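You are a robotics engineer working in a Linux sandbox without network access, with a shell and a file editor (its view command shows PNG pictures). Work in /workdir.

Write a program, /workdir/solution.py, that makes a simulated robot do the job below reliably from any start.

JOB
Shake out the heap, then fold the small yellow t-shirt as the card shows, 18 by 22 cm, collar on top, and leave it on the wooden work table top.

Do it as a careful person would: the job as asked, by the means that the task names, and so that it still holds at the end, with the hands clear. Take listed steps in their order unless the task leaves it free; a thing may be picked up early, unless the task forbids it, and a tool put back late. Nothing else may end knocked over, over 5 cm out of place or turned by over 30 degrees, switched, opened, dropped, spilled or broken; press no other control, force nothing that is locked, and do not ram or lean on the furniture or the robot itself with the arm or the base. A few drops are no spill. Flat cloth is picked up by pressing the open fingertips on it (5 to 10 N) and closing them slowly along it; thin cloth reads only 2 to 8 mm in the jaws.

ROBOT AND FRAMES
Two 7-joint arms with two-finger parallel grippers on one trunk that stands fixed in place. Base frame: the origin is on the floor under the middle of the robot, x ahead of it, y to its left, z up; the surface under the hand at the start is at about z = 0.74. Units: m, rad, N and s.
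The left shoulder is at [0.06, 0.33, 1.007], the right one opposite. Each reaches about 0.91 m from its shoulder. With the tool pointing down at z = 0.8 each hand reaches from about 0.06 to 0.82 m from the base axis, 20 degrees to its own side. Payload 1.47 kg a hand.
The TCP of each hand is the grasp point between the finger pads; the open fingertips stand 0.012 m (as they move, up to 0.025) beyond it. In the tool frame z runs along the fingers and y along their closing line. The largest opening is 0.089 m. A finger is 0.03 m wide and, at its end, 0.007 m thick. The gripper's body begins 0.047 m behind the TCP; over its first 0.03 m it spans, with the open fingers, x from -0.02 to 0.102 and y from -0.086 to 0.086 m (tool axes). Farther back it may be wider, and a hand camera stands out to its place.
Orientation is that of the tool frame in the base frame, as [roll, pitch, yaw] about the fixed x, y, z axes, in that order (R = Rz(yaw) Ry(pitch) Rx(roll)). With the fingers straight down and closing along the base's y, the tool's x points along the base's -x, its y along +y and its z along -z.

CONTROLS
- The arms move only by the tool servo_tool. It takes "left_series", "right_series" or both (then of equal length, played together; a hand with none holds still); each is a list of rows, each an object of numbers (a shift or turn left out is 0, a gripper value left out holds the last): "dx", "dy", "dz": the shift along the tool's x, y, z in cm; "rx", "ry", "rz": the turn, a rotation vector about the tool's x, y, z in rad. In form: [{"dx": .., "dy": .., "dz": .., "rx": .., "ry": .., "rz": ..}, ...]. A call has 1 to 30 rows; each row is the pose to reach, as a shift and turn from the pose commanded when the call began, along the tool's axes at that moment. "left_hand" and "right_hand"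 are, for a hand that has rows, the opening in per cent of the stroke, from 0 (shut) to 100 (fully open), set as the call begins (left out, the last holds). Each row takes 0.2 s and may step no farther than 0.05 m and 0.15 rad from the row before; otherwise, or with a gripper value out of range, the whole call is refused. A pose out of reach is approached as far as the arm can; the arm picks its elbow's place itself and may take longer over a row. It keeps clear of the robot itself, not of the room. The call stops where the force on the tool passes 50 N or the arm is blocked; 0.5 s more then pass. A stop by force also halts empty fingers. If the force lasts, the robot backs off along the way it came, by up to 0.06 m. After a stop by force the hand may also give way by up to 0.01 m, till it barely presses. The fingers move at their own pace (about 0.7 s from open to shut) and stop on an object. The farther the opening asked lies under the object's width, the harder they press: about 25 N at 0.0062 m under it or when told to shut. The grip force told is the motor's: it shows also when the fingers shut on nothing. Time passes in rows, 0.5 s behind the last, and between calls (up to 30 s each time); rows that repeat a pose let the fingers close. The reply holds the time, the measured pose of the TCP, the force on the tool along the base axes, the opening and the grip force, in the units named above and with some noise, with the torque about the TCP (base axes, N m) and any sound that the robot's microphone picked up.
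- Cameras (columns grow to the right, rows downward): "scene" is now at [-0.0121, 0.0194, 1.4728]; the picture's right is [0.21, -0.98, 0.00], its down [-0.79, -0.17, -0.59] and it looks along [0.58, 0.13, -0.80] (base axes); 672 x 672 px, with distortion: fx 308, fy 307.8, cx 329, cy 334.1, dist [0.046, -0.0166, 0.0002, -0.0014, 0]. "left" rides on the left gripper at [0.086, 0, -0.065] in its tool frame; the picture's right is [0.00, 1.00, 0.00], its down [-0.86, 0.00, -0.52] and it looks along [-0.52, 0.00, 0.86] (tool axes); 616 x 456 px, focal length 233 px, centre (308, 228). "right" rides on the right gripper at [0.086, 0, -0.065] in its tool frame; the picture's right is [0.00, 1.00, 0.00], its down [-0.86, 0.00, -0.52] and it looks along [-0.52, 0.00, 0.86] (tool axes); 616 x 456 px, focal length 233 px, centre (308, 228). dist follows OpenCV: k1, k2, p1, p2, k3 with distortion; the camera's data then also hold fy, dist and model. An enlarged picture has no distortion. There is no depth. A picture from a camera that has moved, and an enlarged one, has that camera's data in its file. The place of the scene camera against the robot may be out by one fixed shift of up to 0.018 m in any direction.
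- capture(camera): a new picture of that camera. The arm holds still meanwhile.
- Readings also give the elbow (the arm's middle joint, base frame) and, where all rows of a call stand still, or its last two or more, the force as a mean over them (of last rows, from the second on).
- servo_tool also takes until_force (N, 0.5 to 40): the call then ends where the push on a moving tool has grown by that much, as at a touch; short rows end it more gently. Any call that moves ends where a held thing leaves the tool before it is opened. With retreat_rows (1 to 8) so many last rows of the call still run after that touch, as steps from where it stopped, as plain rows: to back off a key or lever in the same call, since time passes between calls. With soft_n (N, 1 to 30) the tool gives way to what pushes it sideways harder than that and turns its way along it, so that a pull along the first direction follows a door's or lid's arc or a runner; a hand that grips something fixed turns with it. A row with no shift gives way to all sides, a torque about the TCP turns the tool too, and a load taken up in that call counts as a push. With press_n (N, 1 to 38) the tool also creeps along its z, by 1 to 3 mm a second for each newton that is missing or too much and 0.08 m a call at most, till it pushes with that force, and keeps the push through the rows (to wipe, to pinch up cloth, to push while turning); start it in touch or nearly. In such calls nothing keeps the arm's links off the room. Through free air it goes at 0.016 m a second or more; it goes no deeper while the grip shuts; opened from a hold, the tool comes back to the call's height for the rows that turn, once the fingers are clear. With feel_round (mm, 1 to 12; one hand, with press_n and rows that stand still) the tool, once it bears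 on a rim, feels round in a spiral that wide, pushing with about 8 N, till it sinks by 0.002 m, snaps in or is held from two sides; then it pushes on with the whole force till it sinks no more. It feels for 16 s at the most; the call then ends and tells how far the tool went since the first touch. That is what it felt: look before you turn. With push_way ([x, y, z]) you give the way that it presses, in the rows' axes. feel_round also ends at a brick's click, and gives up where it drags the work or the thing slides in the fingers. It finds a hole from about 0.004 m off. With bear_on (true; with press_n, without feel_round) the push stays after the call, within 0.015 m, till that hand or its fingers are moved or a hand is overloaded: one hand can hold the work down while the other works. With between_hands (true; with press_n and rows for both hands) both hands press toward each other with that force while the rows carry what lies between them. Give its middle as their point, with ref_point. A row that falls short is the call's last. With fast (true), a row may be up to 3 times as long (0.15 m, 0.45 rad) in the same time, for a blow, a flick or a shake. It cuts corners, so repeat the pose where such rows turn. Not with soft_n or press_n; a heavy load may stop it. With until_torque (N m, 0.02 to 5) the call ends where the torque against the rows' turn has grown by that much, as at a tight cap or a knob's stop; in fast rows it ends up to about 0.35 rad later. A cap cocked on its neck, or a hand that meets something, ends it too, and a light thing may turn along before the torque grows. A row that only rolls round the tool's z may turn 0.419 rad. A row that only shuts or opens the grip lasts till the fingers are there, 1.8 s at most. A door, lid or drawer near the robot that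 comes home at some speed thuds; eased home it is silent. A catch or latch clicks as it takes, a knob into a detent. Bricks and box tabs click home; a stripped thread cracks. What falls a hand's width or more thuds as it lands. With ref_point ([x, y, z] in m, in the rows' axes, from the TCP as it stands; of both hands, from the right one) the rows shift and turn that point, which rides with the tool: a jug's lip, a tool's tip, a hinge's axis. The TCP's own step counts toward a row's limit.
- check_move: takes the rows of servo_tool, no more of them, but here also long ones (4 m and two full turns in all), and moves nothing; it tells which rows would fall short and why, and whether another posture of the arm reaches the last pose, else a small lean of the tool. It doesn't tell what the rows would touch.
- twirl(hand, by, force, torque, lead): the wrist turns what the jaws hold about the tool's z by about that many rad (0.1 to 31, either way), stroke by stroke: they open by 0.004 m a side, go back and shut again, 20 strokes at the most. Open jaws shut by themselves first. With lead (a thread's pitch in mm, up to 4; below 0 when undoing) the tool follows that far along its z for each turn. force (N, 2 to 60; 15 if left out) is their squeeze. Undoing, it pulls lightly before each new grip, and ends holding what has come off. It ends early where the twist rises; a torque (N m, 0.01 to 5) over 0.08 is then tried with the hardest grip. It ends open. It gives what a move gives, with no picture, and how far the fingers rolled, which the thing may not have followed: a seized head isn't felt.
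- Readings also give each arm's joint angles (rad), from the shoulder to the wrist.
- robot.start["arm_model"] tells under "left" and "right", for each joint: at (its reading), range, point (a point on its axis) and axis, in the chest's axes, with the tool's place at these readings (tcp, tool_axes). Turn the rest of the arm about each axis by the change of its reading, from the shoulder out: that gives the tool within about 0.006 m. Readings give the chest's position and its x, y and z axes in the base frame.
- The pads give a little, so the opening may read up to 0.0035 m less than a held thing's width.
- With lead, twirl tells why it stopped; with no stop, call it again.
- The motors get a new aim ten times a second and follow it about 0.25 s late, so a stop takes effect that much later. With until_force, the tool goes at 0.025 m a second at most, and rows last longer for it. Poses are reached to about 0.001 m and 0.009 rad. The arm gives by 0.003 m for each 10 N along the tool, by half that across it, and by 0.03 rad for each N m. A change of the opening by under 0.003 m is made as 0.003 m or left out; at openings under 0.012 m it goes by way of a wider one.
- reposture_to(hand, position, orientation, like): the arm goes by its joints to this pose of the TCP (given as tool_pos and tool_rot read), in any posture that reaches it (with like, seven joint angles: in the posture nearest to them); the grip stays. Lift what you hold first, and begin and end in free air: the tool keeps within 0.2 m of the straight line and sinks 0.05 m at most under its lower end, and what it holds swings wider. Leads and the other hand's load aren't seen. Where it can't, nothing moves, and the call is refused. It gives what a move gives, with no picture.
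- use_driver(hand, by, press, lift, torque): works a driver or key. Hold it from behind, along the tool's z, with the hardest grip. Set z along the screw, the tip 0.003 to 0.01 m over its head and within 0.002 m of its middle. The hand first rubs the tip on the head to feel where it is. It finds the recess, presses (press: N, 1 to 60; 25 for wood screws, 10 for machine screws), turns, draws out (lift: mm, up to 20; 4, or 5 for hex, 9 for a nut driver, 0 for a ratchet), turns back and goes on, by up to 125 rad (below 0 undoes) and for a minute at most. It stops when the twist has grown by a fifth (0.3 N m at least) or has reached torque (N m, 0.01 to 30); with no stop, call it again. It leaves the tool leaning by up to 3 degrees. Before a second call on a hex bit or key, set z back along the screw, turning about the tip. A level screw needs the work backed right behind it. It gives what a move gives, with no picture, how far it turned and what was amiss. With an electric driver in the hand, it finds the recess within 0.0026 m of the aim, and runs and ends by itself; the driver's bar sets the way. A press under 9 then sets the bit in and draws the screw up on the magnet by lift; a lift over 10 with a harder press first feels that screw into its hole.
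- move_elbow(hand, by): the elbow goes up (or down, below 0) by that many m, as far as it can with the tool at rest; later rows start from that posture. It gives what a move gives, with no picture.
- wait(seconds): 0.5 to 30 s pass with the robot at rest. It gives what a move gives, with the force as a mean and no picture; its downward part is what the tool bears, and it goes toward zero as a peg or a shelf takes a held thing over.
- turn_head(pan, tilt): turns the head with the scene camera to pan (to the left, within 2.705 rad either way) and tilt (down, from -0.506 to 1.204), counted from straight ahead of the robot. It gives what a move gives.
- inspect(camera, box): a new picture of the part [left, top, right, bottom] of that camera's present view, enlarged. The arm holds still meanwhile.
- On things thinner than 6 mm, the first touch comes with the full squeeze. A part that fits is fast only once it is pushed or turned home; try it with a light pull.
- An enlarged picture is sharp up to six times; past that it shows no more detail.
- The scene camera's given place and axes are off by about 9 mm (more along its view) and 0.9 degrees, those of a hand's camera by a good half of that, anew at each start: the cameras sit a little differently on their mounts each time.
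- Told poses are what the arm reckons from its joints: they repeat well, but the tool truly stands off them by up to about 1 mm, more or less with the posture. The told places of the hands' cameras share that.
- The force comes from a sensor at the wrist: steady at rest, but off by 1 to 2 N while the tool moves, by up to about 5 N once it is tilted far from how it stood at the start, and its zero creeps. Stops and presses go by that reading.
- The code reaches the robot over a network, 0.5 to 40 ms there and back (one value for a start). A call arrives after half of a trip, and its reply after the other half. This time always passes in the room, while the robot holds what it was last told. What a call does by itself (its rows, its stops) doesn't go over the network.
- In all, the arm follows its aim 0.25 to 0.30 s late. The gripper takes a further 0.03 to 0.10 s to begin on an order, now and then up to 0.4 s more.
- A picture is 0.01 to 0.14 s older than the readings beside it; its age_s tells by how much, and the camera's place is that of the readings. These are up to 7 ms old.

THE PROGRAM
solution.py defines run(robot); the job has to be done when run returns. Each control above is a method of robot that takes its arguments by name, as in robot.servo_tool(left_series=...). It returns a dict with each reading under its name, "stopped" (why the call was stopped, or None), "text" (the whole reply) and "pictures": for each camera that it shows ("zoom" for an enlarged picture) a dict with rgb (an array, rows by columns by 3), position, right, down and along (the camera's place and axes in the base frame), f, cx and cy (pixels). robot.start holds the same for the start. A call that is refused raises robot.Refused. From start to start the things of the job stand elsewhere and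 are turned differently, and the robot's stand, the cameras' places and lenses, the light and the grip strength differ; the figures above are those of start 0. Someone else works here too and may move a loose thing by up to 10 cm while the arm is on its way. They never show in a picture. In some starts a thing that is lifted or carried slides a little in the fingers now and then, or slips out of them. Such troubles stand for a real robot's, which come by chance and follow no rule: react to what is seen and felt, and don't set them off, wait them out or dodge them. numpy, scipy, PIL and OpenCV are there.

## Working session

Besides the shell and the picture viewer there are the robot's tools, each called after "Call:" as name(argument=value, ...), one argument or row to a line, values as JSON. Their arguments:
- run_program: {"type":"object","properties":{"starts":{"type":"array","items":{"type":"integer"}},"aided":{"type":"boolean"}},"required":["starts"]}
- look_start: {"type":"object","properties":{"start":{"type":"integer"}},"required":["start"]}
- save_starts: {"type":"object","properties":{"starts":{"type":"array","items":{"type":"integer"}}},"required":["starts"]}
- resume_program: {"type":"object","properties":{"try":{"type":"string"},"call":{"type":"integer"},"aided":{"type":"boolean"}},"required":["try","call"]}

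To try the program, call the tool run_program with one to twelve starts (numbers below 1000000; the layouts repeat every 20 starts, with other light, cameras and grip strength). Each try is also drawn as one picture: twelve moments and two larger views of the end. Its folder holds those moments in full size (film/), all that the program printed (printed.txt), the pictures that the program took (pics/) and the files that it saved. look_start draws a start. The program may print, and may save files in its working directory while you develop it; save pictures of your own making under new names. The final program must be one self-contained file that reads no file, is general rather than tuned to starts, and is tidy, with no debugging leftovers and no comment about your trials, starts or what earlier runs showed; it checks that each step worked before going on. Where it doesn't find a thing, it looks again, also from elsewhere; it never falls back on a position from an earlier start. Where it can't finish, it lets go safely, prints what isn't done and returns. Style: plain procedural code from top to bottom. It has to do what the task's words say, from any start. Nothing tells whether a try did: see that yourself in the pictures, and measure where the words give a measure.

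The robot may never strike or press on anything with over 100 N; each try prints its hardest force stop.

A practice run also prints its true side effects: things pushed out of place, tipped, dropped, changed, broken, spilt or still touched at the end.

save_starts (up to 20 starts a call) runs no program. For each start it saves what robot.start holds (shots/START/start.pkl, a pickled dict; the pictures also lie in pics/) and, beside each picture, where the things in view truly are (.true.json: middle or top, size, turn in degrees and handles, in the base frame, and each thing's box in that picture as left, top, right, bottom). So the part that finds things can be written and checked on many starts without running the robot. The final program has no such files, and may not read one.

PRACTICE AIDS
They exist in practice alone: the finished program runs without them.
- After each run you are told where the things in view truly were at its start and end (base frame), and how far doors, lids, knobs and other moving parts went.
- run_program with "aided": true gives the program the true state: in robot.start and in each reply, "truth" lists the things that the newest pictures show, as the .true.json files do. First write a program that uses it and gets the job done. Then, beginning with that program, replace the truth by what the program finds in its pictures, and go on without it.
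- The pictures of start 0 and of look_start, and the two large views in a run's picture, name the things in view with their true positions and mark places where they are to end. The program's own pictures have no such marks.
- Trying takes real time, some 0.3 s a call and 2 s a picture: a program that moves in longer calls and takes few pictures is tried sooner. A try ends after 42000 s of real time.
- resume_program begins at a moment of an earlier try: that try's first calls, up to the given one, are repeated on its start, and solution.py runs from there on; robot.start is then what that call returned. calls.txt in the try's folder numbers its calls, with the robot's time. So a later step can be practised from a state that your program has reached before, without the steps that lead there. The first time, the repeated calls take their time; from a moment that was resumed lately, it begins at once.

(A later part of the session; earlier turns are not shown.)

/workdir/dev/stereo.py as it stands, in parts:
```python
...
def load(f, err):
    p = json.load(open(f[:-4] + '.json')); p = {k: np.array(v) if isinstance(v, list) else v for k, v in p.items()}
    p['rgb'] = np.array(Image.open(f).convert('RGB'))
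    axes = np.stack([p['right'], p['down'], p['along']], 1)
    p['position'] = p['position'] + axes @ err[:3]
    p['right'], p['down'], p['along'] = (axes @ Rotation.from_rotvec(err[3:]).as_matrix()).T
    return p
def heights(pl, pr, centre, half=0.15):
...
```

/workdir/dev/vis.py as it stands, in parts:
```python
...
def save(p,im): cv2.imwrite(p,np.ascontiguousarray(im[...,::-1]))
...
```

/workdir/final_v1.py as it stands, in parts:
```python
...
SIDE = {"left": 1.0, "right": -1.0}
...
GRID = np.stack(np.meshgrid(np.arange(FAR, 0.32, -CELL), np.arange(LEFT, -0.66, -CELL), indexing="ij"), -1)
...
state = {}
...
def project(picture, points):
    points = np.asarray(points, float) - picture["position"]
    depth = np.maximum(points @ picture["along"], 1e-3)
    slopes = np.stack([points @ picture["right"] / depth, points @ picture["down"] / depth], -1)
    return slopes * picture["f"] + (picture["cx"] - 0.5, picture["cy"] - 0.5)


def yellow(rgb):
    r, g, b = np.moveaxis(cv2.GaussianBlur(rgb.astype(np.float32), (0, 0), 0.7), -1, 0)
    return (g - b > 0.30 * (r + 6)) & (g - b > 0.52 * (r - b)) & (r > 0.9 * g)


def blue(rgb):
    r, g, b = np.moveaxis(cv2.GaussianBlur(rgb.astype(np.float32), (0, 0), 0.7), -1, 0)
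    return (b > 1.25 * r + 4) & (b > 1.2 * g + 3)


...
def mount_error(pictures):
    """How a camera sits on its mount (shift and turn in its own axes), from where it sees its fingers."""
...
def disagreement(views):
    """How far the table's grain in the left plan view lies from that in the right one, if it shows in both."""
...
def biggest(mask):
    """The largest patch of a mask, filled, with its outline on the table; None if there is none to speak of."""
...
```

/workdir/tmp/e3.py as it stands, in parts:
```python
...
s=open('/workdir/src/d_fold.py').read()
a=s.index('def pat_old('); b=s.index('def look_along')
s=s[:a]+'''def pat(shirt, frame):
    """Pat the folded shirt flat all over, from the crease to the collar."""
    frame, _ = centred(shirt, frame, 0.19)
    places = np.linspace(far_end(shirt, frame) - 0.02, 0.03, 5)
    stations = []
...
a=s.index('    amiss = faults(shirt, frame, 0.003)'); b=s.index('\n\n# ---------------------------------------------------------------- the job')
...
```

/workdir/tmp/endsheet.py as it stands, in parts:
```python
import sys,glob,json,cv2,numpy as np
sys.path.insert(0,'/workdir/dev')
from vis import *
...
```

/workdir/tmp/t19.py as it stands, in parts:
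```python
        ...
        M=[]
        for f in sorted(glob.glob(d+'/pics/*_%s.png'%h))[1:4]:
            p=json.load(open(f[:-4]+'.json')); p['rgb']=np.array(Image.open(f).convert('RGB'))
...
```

View /workdir/tmp/a.png

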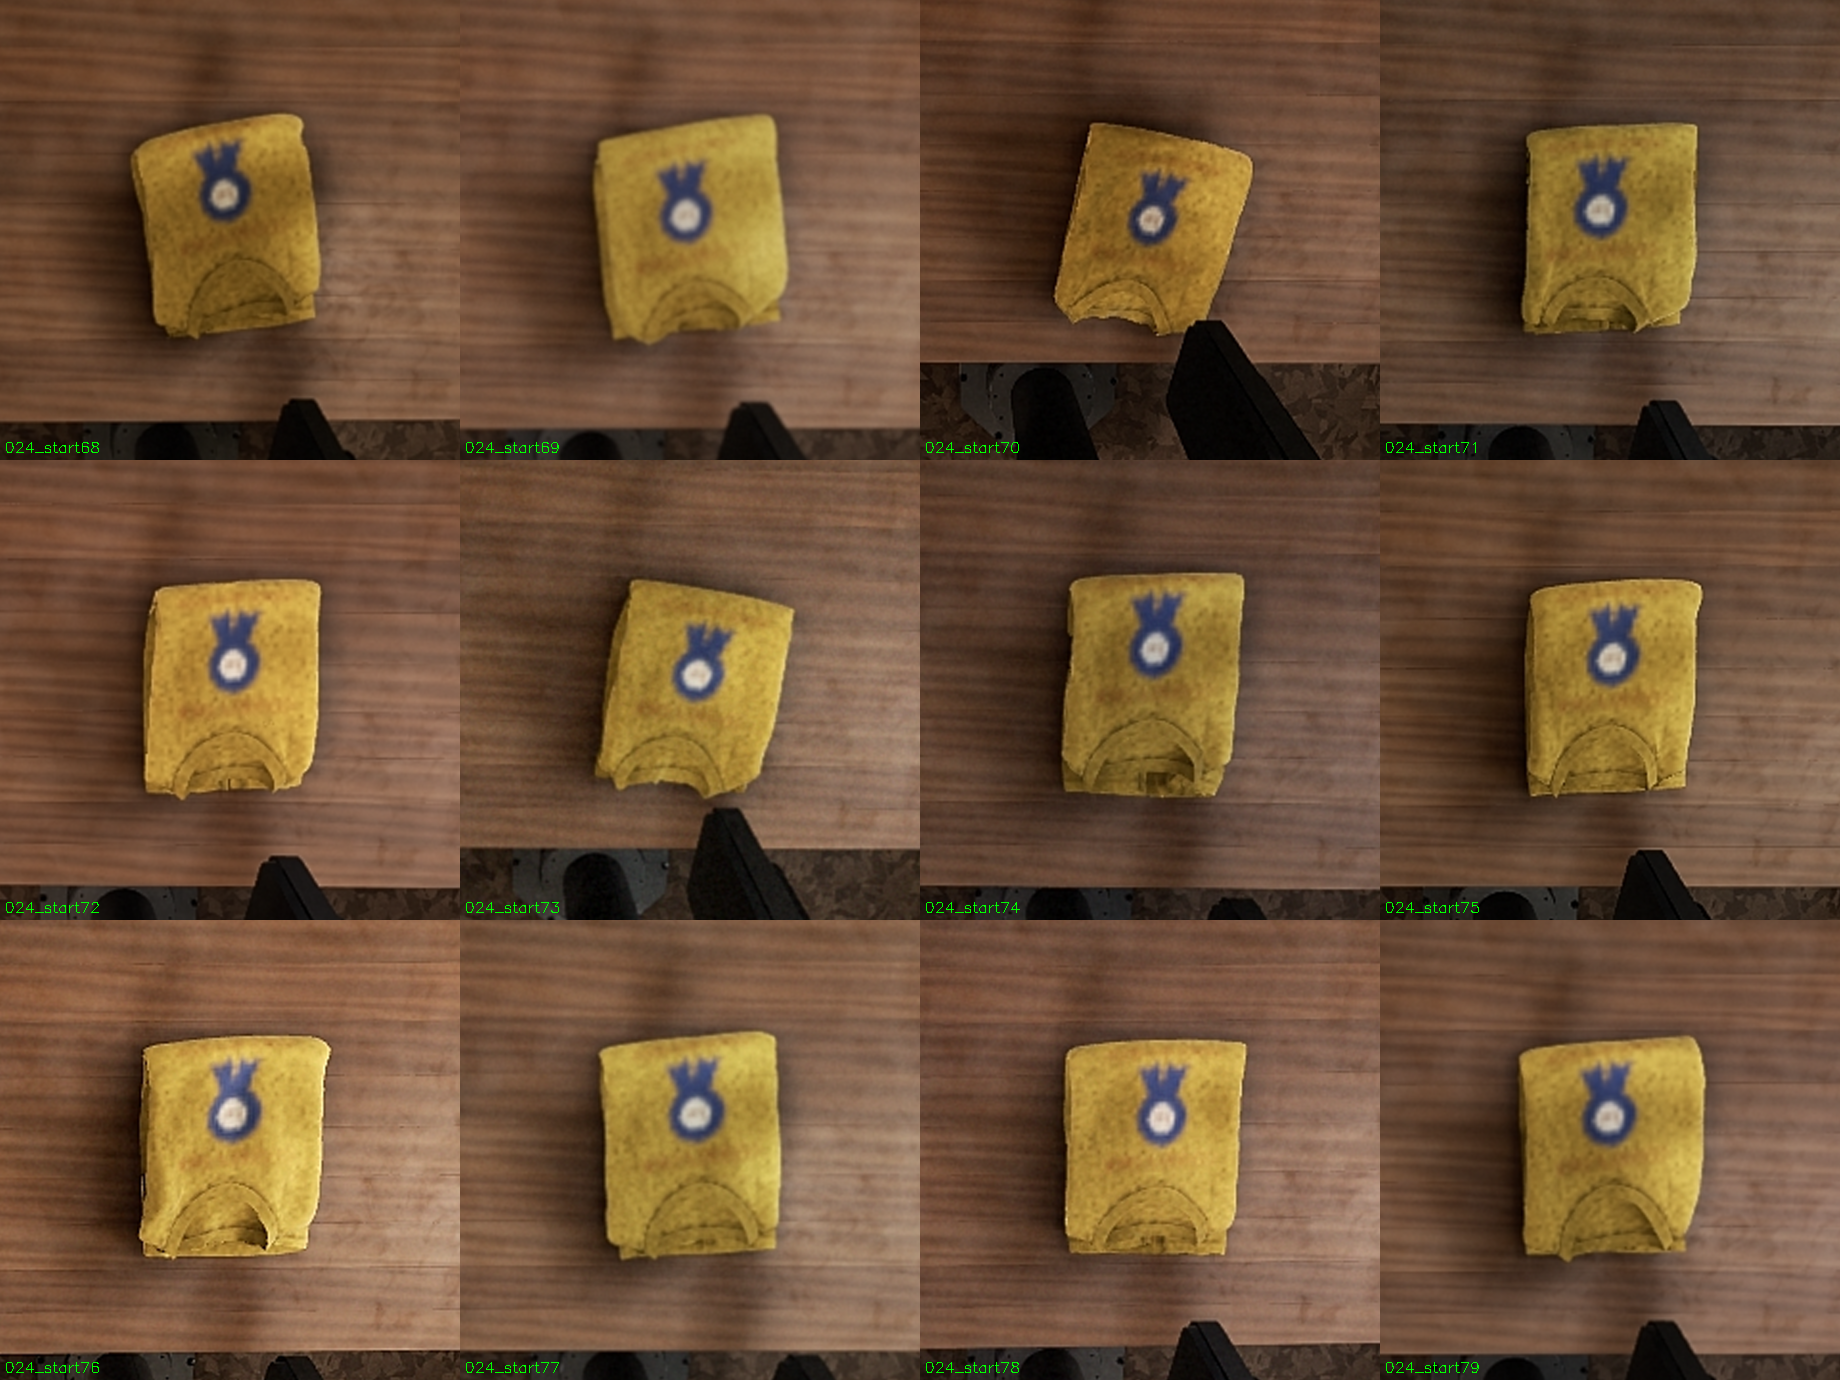

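View /workdir/tmp/b.png

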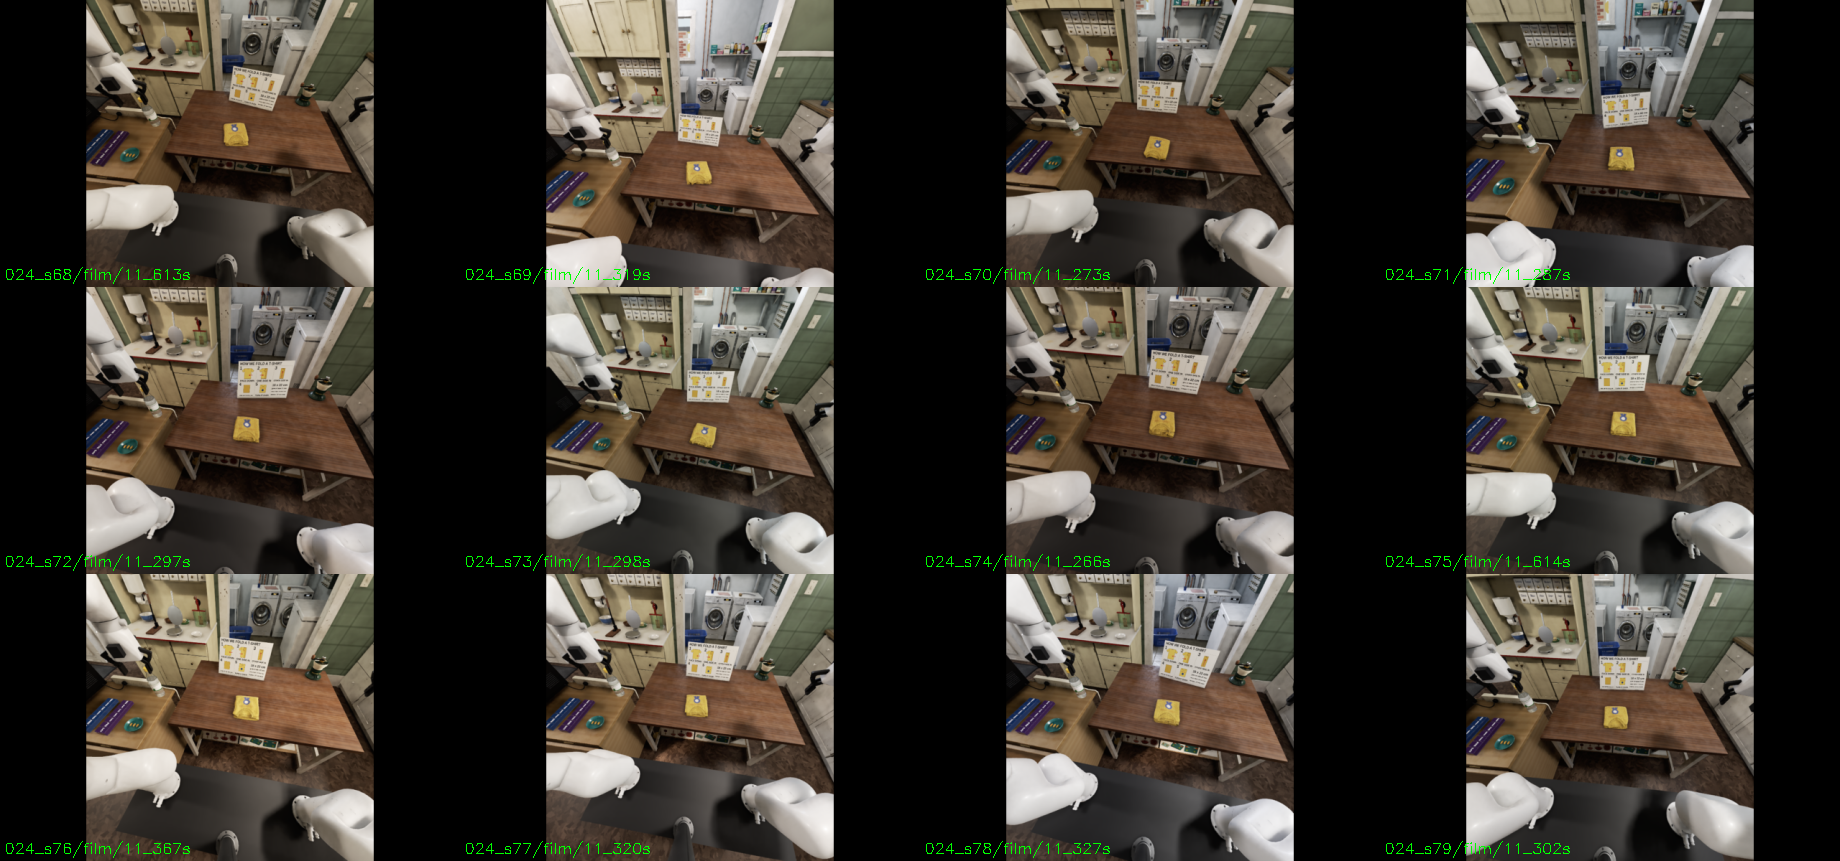

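```bash
cd /workdir; cat dev/stereo.py; cat runs/024_start68/pics/384_left.json; head -c 1500 runs/024_start68/calls.txt; cat runs/024_start68/printed.txt; ls runs/024_start68/pics | head -20
```

```text
"""stereo.py run left_no right_no ... : height maps from the two hand cameras"""
import sys, json, glob, re, numpy as np, cv2
from PIL import Image
from scipy.spatial.transform import Rotation
src = open('/workdir/src/a_base.py').read() + open('/workdir/src/b_see.py').read()
g = {}; exec(src, g); g['log'] = lambda *a: None
def load(f, err):
    p = json.load(open(f[:-4] + '.json')); p = {k: np.array(v) if isinstance(v, list) else v for k, v in p.items()}
    p['rgb'] = np.array(Image.open(f).convert('RGB'))
    axes = np.stack([p['right'], p['down'], p['along']], 1)
    p['position'] = p['position'] + axes @ err[:3]
    p['right'], p['down'], p['along'] = (axes @ Rotation.from_rotvec(err[3:]).as_matrix()).T
    return p
def heights(pl, pr, centre, half=0.15):
    xs = np.arange(centre[0] + half, centre[0] - half, -0.001); ys = np.arange(centre[1] + half, centre[1] - half, -0.001)
    G = np.stack(np.meshgrid(xs, ys, indexing='ij'), -1)
    hs = np.arange(-0.006, 0.06, 0.001); costs = []; ims = []
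    for h in hs:
        v = []
        for p in (pl, pr):
            px = g['project'](p, np.dstack([G, np.full(G.shape[:2], 0.74 + h)])).astype(np.float32)
            rgb = cv2.remap(p['rgb'], px[..., 0], px[..., 1], cv2.INTER_CUBIC)
            a = np.log(rgb.astype(np.float32)[..., :2].sum(-1) + 10)
            a = cv2.GaussianBlur(a, (0, 0), 1.2) - cv2.GaussianBlur(a, (0, 0), 6)
            v.append(a)
        ims.append(rgb)
        B = lambda x: cv2.GaussianBlur(x, (0, 0), 8)
        costs.append(B(v[0] * v[1]) / np.sqrt(B(v[0] ** 2) * B(v[1] ** 2)))
    costs = np.array(costs); k = costs.argmax(0)
    return hs[k], costs.max(0), np.take_along_axis(np.array(ims), k[None, ..., None], 0)[0]
if __name__ == '__main__':
    out = []
    E = {'left': np.array([-1.398, -1.054, 9.753, 1.081, -1.505, -4.065]) / 1000, 'right': np.array([4.373, -3.739, -4.588, 0.329, 1.596, 1.496]) / 1000}
    for a in sys.argv[1:]:
        run, k, x = a.split(':')
        ms=[eval(re.findall(r'\[.*?\]',l)[1]) for l in open(f'/workdir/runs/{run}/log.txt') if 'mount' in l]
        if len(ms)==2: E=dict(left=np.array(ms[0])/1000,right=np.array(ms[1])/1000)
        L = sorted(glob.glob(f'/workdir/runs/{run}/pics/*_left.png'))[int(k)]; R = sorted(glob.glob(f'/workdir/runs/{run}/pics/*_right.png'))[int(k)]
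        h, c, im = heights(load(L, E['left']), load(R, E['right']), (float(x), 0))
        col = cv2.applyColorMap(np.clip(h / 0.05 * 255, 0, 255).astype(np.uint8), cv2.COLORMAP_TURBO)[..., ::-1]
        col = cv2.resize(col, None, fx=1.6, fy=1.6); im = cv2.resize(im, None, fx=1.6, fy=1.6)
        for i in range(20, 300, 22):
            for j in range(30, 290, 24):
                if c[i, j] > 0.5: cv2.putText(col, '%d' % round(h[i, j] * 1000), (int(j * 1.6) - 8, int(i * 1.6) + 4), 0, 0.42, (255, 255, 255), 1)
        cv2.putText(im, a, (4, 16), 0, 0.5, (255, 255, 255), 1)
        out.append(np.vstack([im, col]))
    Image.fromarray(np.hstack(out)).save('/workdir/tmp/a.png')
{"position": [0.6528, 0.1494, 1.2118], "right": [-0.0002, -1.0, -0.0004], "down": [-0.9775, 0.0002, 0.2111], "along": [-0.2111, 0.0005, -0.9775], "f": 232.9, "cx": 308.0, "cy": 228.0, "age_s": 0.047}1 4.0 s reposture_to
2 7.7 s reposture_to
3 9.7 s servo_tool
4 11.2 s servo_tool
5 11.2 s capture
6 11.2 s capture
7 12.1 s servo_tool
8 12.9 s servo_tool
9 12.9 s capture
10 12.9 s capture
11 14.6 s servo_tool
12 16.4 s servo_tool
13 16.4 s capture
14 16.4 s capture
15 17.8 s servo_tool
16 18.5 s servo_tool
17 18.5 s capture
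18 18.6 s capture
19 20.0 s servo_tool
20 20.9 s servo_tool
21 23.3 s servo_tool
22 24.2 s servo_tool
23 26.4 s servo_tool
24 28.0 s servo_tool
25 28.0 s capture
26 28.0 s capture
27 28.8 s servo_tool
28 29.6 s servo_tool
29 29.6 s capture
30 29.6 s capture
31 31.4 s servo_tool
32 32.8 s servo_tool
33 34.1 s servo_tool
34 36.7 s servo_tool
35 40.8 s servo_tool
36 43.9 s servo_tool
37 46.0 s servo_tool
38 47.9 s servo_tool
39 48.7 s servo_tool
40 48.7 s capture
41 48.7 s capture
42 51.6 s servo_tool
43 53.0 s servo_tool
44 54.3 s servo_tool
45 56.7 s servo_tool
46 59.8 s servo_tool
47 60.7 s servo_tool
48 62.3 s servo_tool
49 63.0 s servo_tool
50 64.8 s servo_tool
51 70.8 s servo_tool
52 73.5 s servo_tool
53 75.4 s servo_tool
54 77.0 s servo_tool
55 77.0 s capture
56 77.0 s capture
57 79.4 s servo_tool
58 81.5 s servo_tool
59 82.9 s servo_tool
60 84.8 s servo_tool
61 88.4 s servo_tool
62 90.0 s servo_tool
63 90.9 s servo_tool
64 91.6 s servo_tool
65 93.4 s servo_tool
66 98.3 s servo_tool
67 101.5 s servo_tool
68 104.1 s servo_tool
69 105.6 s servo_tool
70 105.6 s capture
71 105.7 s capture
72 107.5 s servo_tool
73 108.8 s servo_tool
74 110.4 s servo_tool
Unpatted, the folded shirt measures 17.4 by 21.2 cm.
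Patted, the folded shirt measures 18.0 by 21.8 cm.
Beginning again: its edges stray
Unpatted, the folded shirt measures 18.0 by 21.8 cm.
Patted, the folded shirt measures 18.5 by 22.1 cm.
The shirt is folded.
000_left.json
000_left.png
000_right.json
000_right.png
000_scene.json
000_scene.png
006_left.json
006_left.png
007_right.json
007_right.png
011_left.json
011_left.png
012_right.json
012_right.png
015_left.json
015_left.png
016_right.json
016_right.png
020_left.json
020_left.png
```

```bash
cd /workdir; cat > dev/bumps.py <<'E'
"""bumps.py batch : height maps of the final packets from the last two hand pictures"""
import sys, json, glob, numpy as np, cv2
sys.path.insert(0,'/workdir'); sys.path.insert(0,'/workdir/dev')
from PIL import Image
import final_v1 as S
from stereo import load, heights
num=lambda s:int(s.split('/')[-1].split('_')[0])
tiles=[]
for d in sorted(glob.glob('/workdir/runs/%s_start*'%sys.argv[1])):
    P={};E={}
    for hand in ('left','right'):
        fs=sorted(glob.glob(d+'/pics/*_%s.png'%hand),key=num)
        E[hand]=S.mount_error([load(f,np.zeros(6)) for f in fs[1:4]])[0]
        P[hand]=load(fs[-1],E[hand])
    px=S.project(P['left'],np.dstack([S.GRID,np.full(S.GRID.shape[:2],0.76)])).astype(np.float32)
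    m=S.biggest(S.yellow(cv2.remap(P['left']['rgb'],px[...,0],px[...,1],cv2.INTER_LINEAR)))[0]
    c0=S.GRID[m].mean(0)
    h,c,im=heights(P['left'],P['right'],c0)
    Y=S.yellow(im)|S.blue(im)
    Y=cv2.morphologyEx(Y.astype(np.uint8),cv2.MORPH_CLOSE,np.ones((35,35)))
    inner=cv2.erode(Y,np.ones((31,31)))>0
    outer=cv2.dilate(Y,np.ones((41,41)))==0
    t=np.median(h[outer&(c>0.7)]) if (outer&(c>0.7)).sum()>200 else 0
    hh=(h-t)[inner&(c>0.6)]*1000
    print(d[-7:],'table %.0f'%(t*1000),'valid %.2f'%(len(hh)/inner.sum()),'top above table: p2 %.0f median %.0f p98 %.0f  (p98-median %.0f)'%(*np.percentile(hh,[2,50,98]),np.percentile(hh,98)-np.median(hh)))
    col=cv2.applyColorMap(np.clip((h-t)/0.05*255,0,255).astype(np.uint8),cv2.COLORMAP_TURBO)[...,::-1].copy()
    col[c<0.5]=0
    col=cv2.resize(col,None,fx=1.5,fy=1.5)
    for i in range(20,300,22):
        for j in range(30,290,24):
            if c[i,j]>0.5 and Y[i,j]: cv2.putText(col,'%d'%round((h[i,j]-t)*1000),(int(j*1.5)-8,int(i*1.5)+4),0,0.42,(0,0,0),1)
    cv2.putText(col,d[-7:],(4,16),0,0.6,(255,255,255),2)
    tiles.append(col[:450,:450])
while len(tiles)%4: tiles.append(0*tiles[0])
Image.fromarray(np.vstack([np.hstack(tiles[k:k+4]) for k in range(0,len(tiles),4)])).save('/workdir/tmp/a.png')
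E
python3 dev/bumps.py 024
```

```text
start68 table 44 valid 0.81 top above table: p2 -37 median -24 p98 -19  (p98-median 5)
start69 table -2 valid 0.97 top above table: p2 6 median 24 p98 28  (p98-median 4)
start70 table 14 valid 0.97 top above table: p2 -3 median 5 p98 10  (p98-median 5)
start71 table -1 valid 0.99 top above table: p2 17 median 22 p98 26  (p98-median 4)
start72 table -5 valid 0.90 top above table: p2 12 median 24 p98 30  (p98-median 6)
start73 table 12 valid 0.97 top above table: p2 -8 median 4 p98 7  (p98-median 3)
start74 table 59 valid 0.69 top above table: p2 -46 median -35 p98 -26  (p98-median 9)
start75 table 9 valid 0.94 top above table: p2 3 median 17 p98 22  (p98-median 5)
start76 table 59 valid 0.31 top above table: p2 -56 median -41 p98 -33  (p98-median 8)
start77 table 11 valid 0.97 top above table: p2 1 median 12 p98 17  (p98-median 5)
start78 table 49 valid 0.65 top above table: p2 -42 median -30 p98 -19  (p98-median 11)
start79 table 50 valid 0.79 top above table: p2 -32 median -21 p98 -14  (p98-median 7)
```

View /workdir/tmp/a.png

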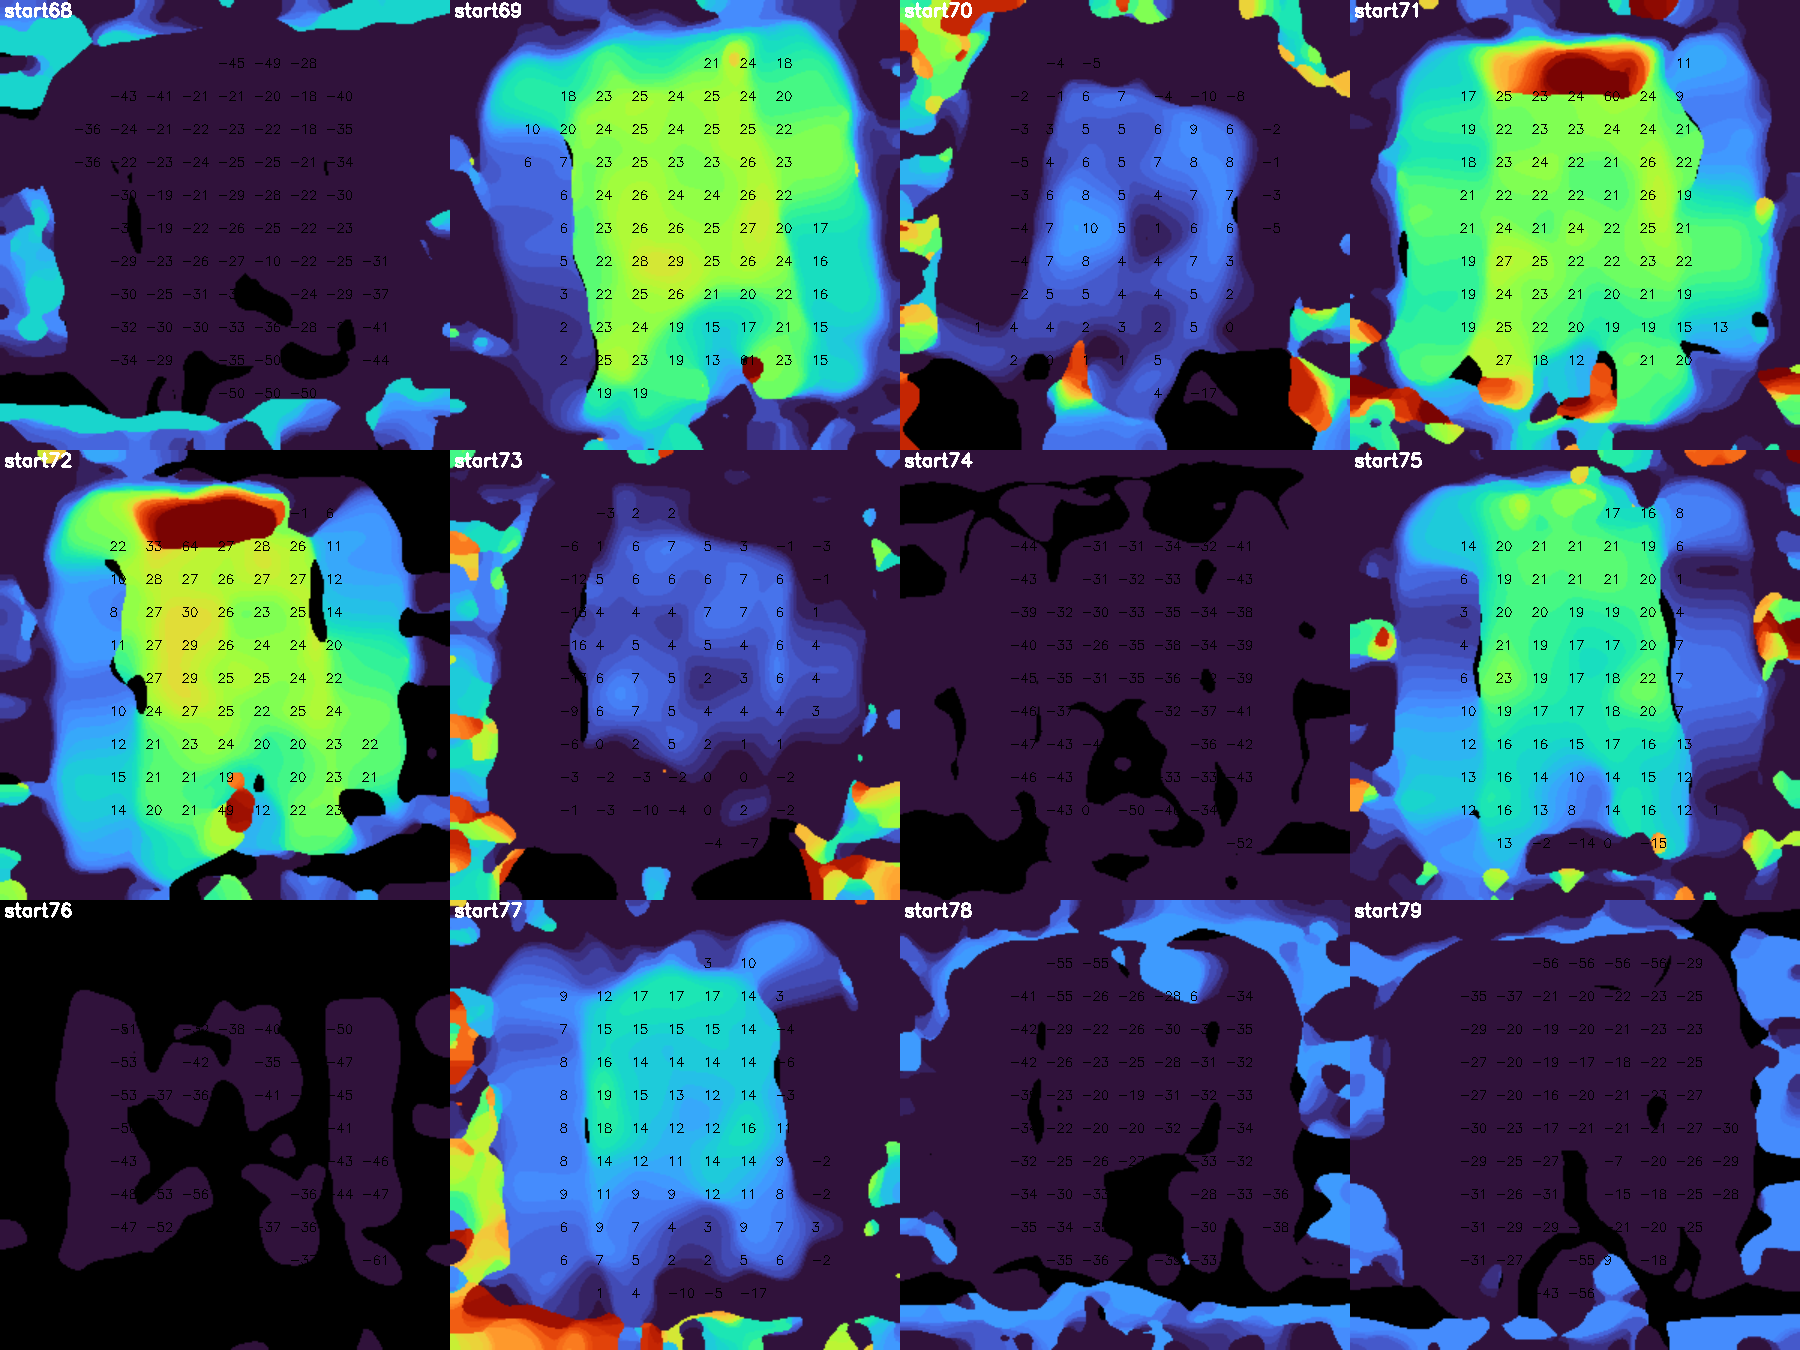

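```bash
cd /workdir; cat > dev/bumps.py <<'E'
"""bumps.py batch : height maps of the final packets from the last two hand pictures"""
import sys, json, glob, numpy as np, cv2
sys.path.insert(0,'/workdir'); sys.path.insert(0,'/workdir/dev')
from PIL import Image
import final_v1 as S
from stereo import load, heights
num=lambda s:int(s.split('/')[-1].split('_')[0])
def plan(p,z):
    px=S.project(p,np.dstack([S.GRID,np.full(S.GRID.shape[:2],z)])).astype(np.float32)
    return cv2.remap(p['rgb'],px[...,0],px[...,1],cv2.INTER_LINEAR),(px[...,1]<235)&(px[...,1]>1)&(abs(px[...,0]-308)<305)
tiles=[]
for d in sorted(glob.glob('/workdir/runs/%s_start*'%sys.argv[1])):
    P={};E={}
    for hand in ('left','right'):
        fs=sorted(glob.glob(d+'/pics/*_%s.png'%hand),key=num)
        E[hand]=S.mount_error([load(f,np.zeros(6)) for f in fs[1:4]])[0]
        P[hand]=load(fs[-1],E[hand])
    S.state['edge']=0.42
    ap=S.disagreement([plan(P[h],0.74) for h in S.HANDS])
    for hand in S.HANDS: P[hand]['position']=P[hand]['position']-np.append(ap*S.SIDE[hand]/2,0)
    m=S.biggest(S.yellow(plan(P['left'],0.76)[0]))[0]
    c0=S.GRID[m].mean(0)
    h,c,im=heights(P['left'],P['right'],c0)
    Y=cv2.morphologyEx((S.yellow(im)|S.blue(im)).astype(np.uint8),cv2.MORPH_CLOSE,np.ones((35,35)))
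    inner=cv2.erode(Y,np.ones((31,31)))>0
    hh=h[inner&(c>0.6)]*1000
    print(d[-7:],'apart',np.round(ap*1000,1),'valid %.2f'%(len(hh)/inner.sum()),'top above table: p10 %.0f median %.0f p98 %.0f  (p98-median %.0f)'%(*np.percentile(hh,[10,50,98]),np.percentile(hh,98)-np.median(hh)))
    col=cv2.applyColorMap(np.clip(h/0.05*255,0,255).astype(np.uint8),cv2.COLORMAP_TURBO)[...,::-1].copy()
    col[(c<0.5)|(Y==0)]=40
    col=cv2.resize(col,None,fx=1.5,fy=1.5)
    for i in range(20,300,22):
        for j in range(30,290,24):
            if c[i,j]>0.5 and Y[i,j]: cv2.putText(col,'%d'%round(h[i,j]*1000),(int(j*1.5)-8,int(i*1.5)+4),0,0.42,(0,0,0),1)
    cv2.putText(col,d[-7:],(4,16),0,0.6,(255,255,255),2)
    tiles.append(col[:450,:450])
while len(tiles)%4: tiles.append(0*tiles[0])
Image.fromarray(np.vstack([np.hstack(tiles[k:k+4]) for k in range(0,len(tiles),4)])).save('/workdir/tmp/a.png')
E
python3 dev/bumps.py 024
```

```text
start68 apart [1.8 1.2] valid 0.97 top above table: p10 14 median 21 p98 27  (p98-median 6)
start69 apart [-1.2 -0.2] valid 0.97 top above table: p10 16 median 22 p98 26  (p98-median 4)
start70 apart [1.2 1.2] valid 0.98 top above table: p10 17 median 21 p98 25  (p98-median 4)
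start71 apart [-1.2  1.2] valid 0.99 top above table: p10 21 median 23 p98 27  (p98-median 4)
start72 apart [-2.3  1.2] valid 0.96 top above table: p10 15 median 21 p98 27  (p98-median 6)
start73 apart [0.8 4.8] valid 0.97 top above table: p10 18 median 24 p98 27  (p98-median 3)
start74 apart [ 4.2 -1.2] valid 0.99 top above table: p10 14 median 22 p98 28  (p98-median 6)
start75 apart [-0.8 -4.8] valid 0.93 top above table: p10 10 median 19 p98 24  (p98-median 5)
start76 apart [8.8 3.3] valid 0.77 top above table: p10 18 median 24 p98 29  (p98-median 5)
start77 apart [ 0.2 -1.2] valid 0.97 top above table: p10 14 median 22 p98 27  (p98-median 5)
start78 apart [2.8 1.2] valid 0.98 top above table: p10 15 median 21 p98 30  (p98-median 9)
start79 apart [ 2.8 -3.3] valid 1.00 top above table: p10 16 median 23 p98 27  (p98-median 4)
```

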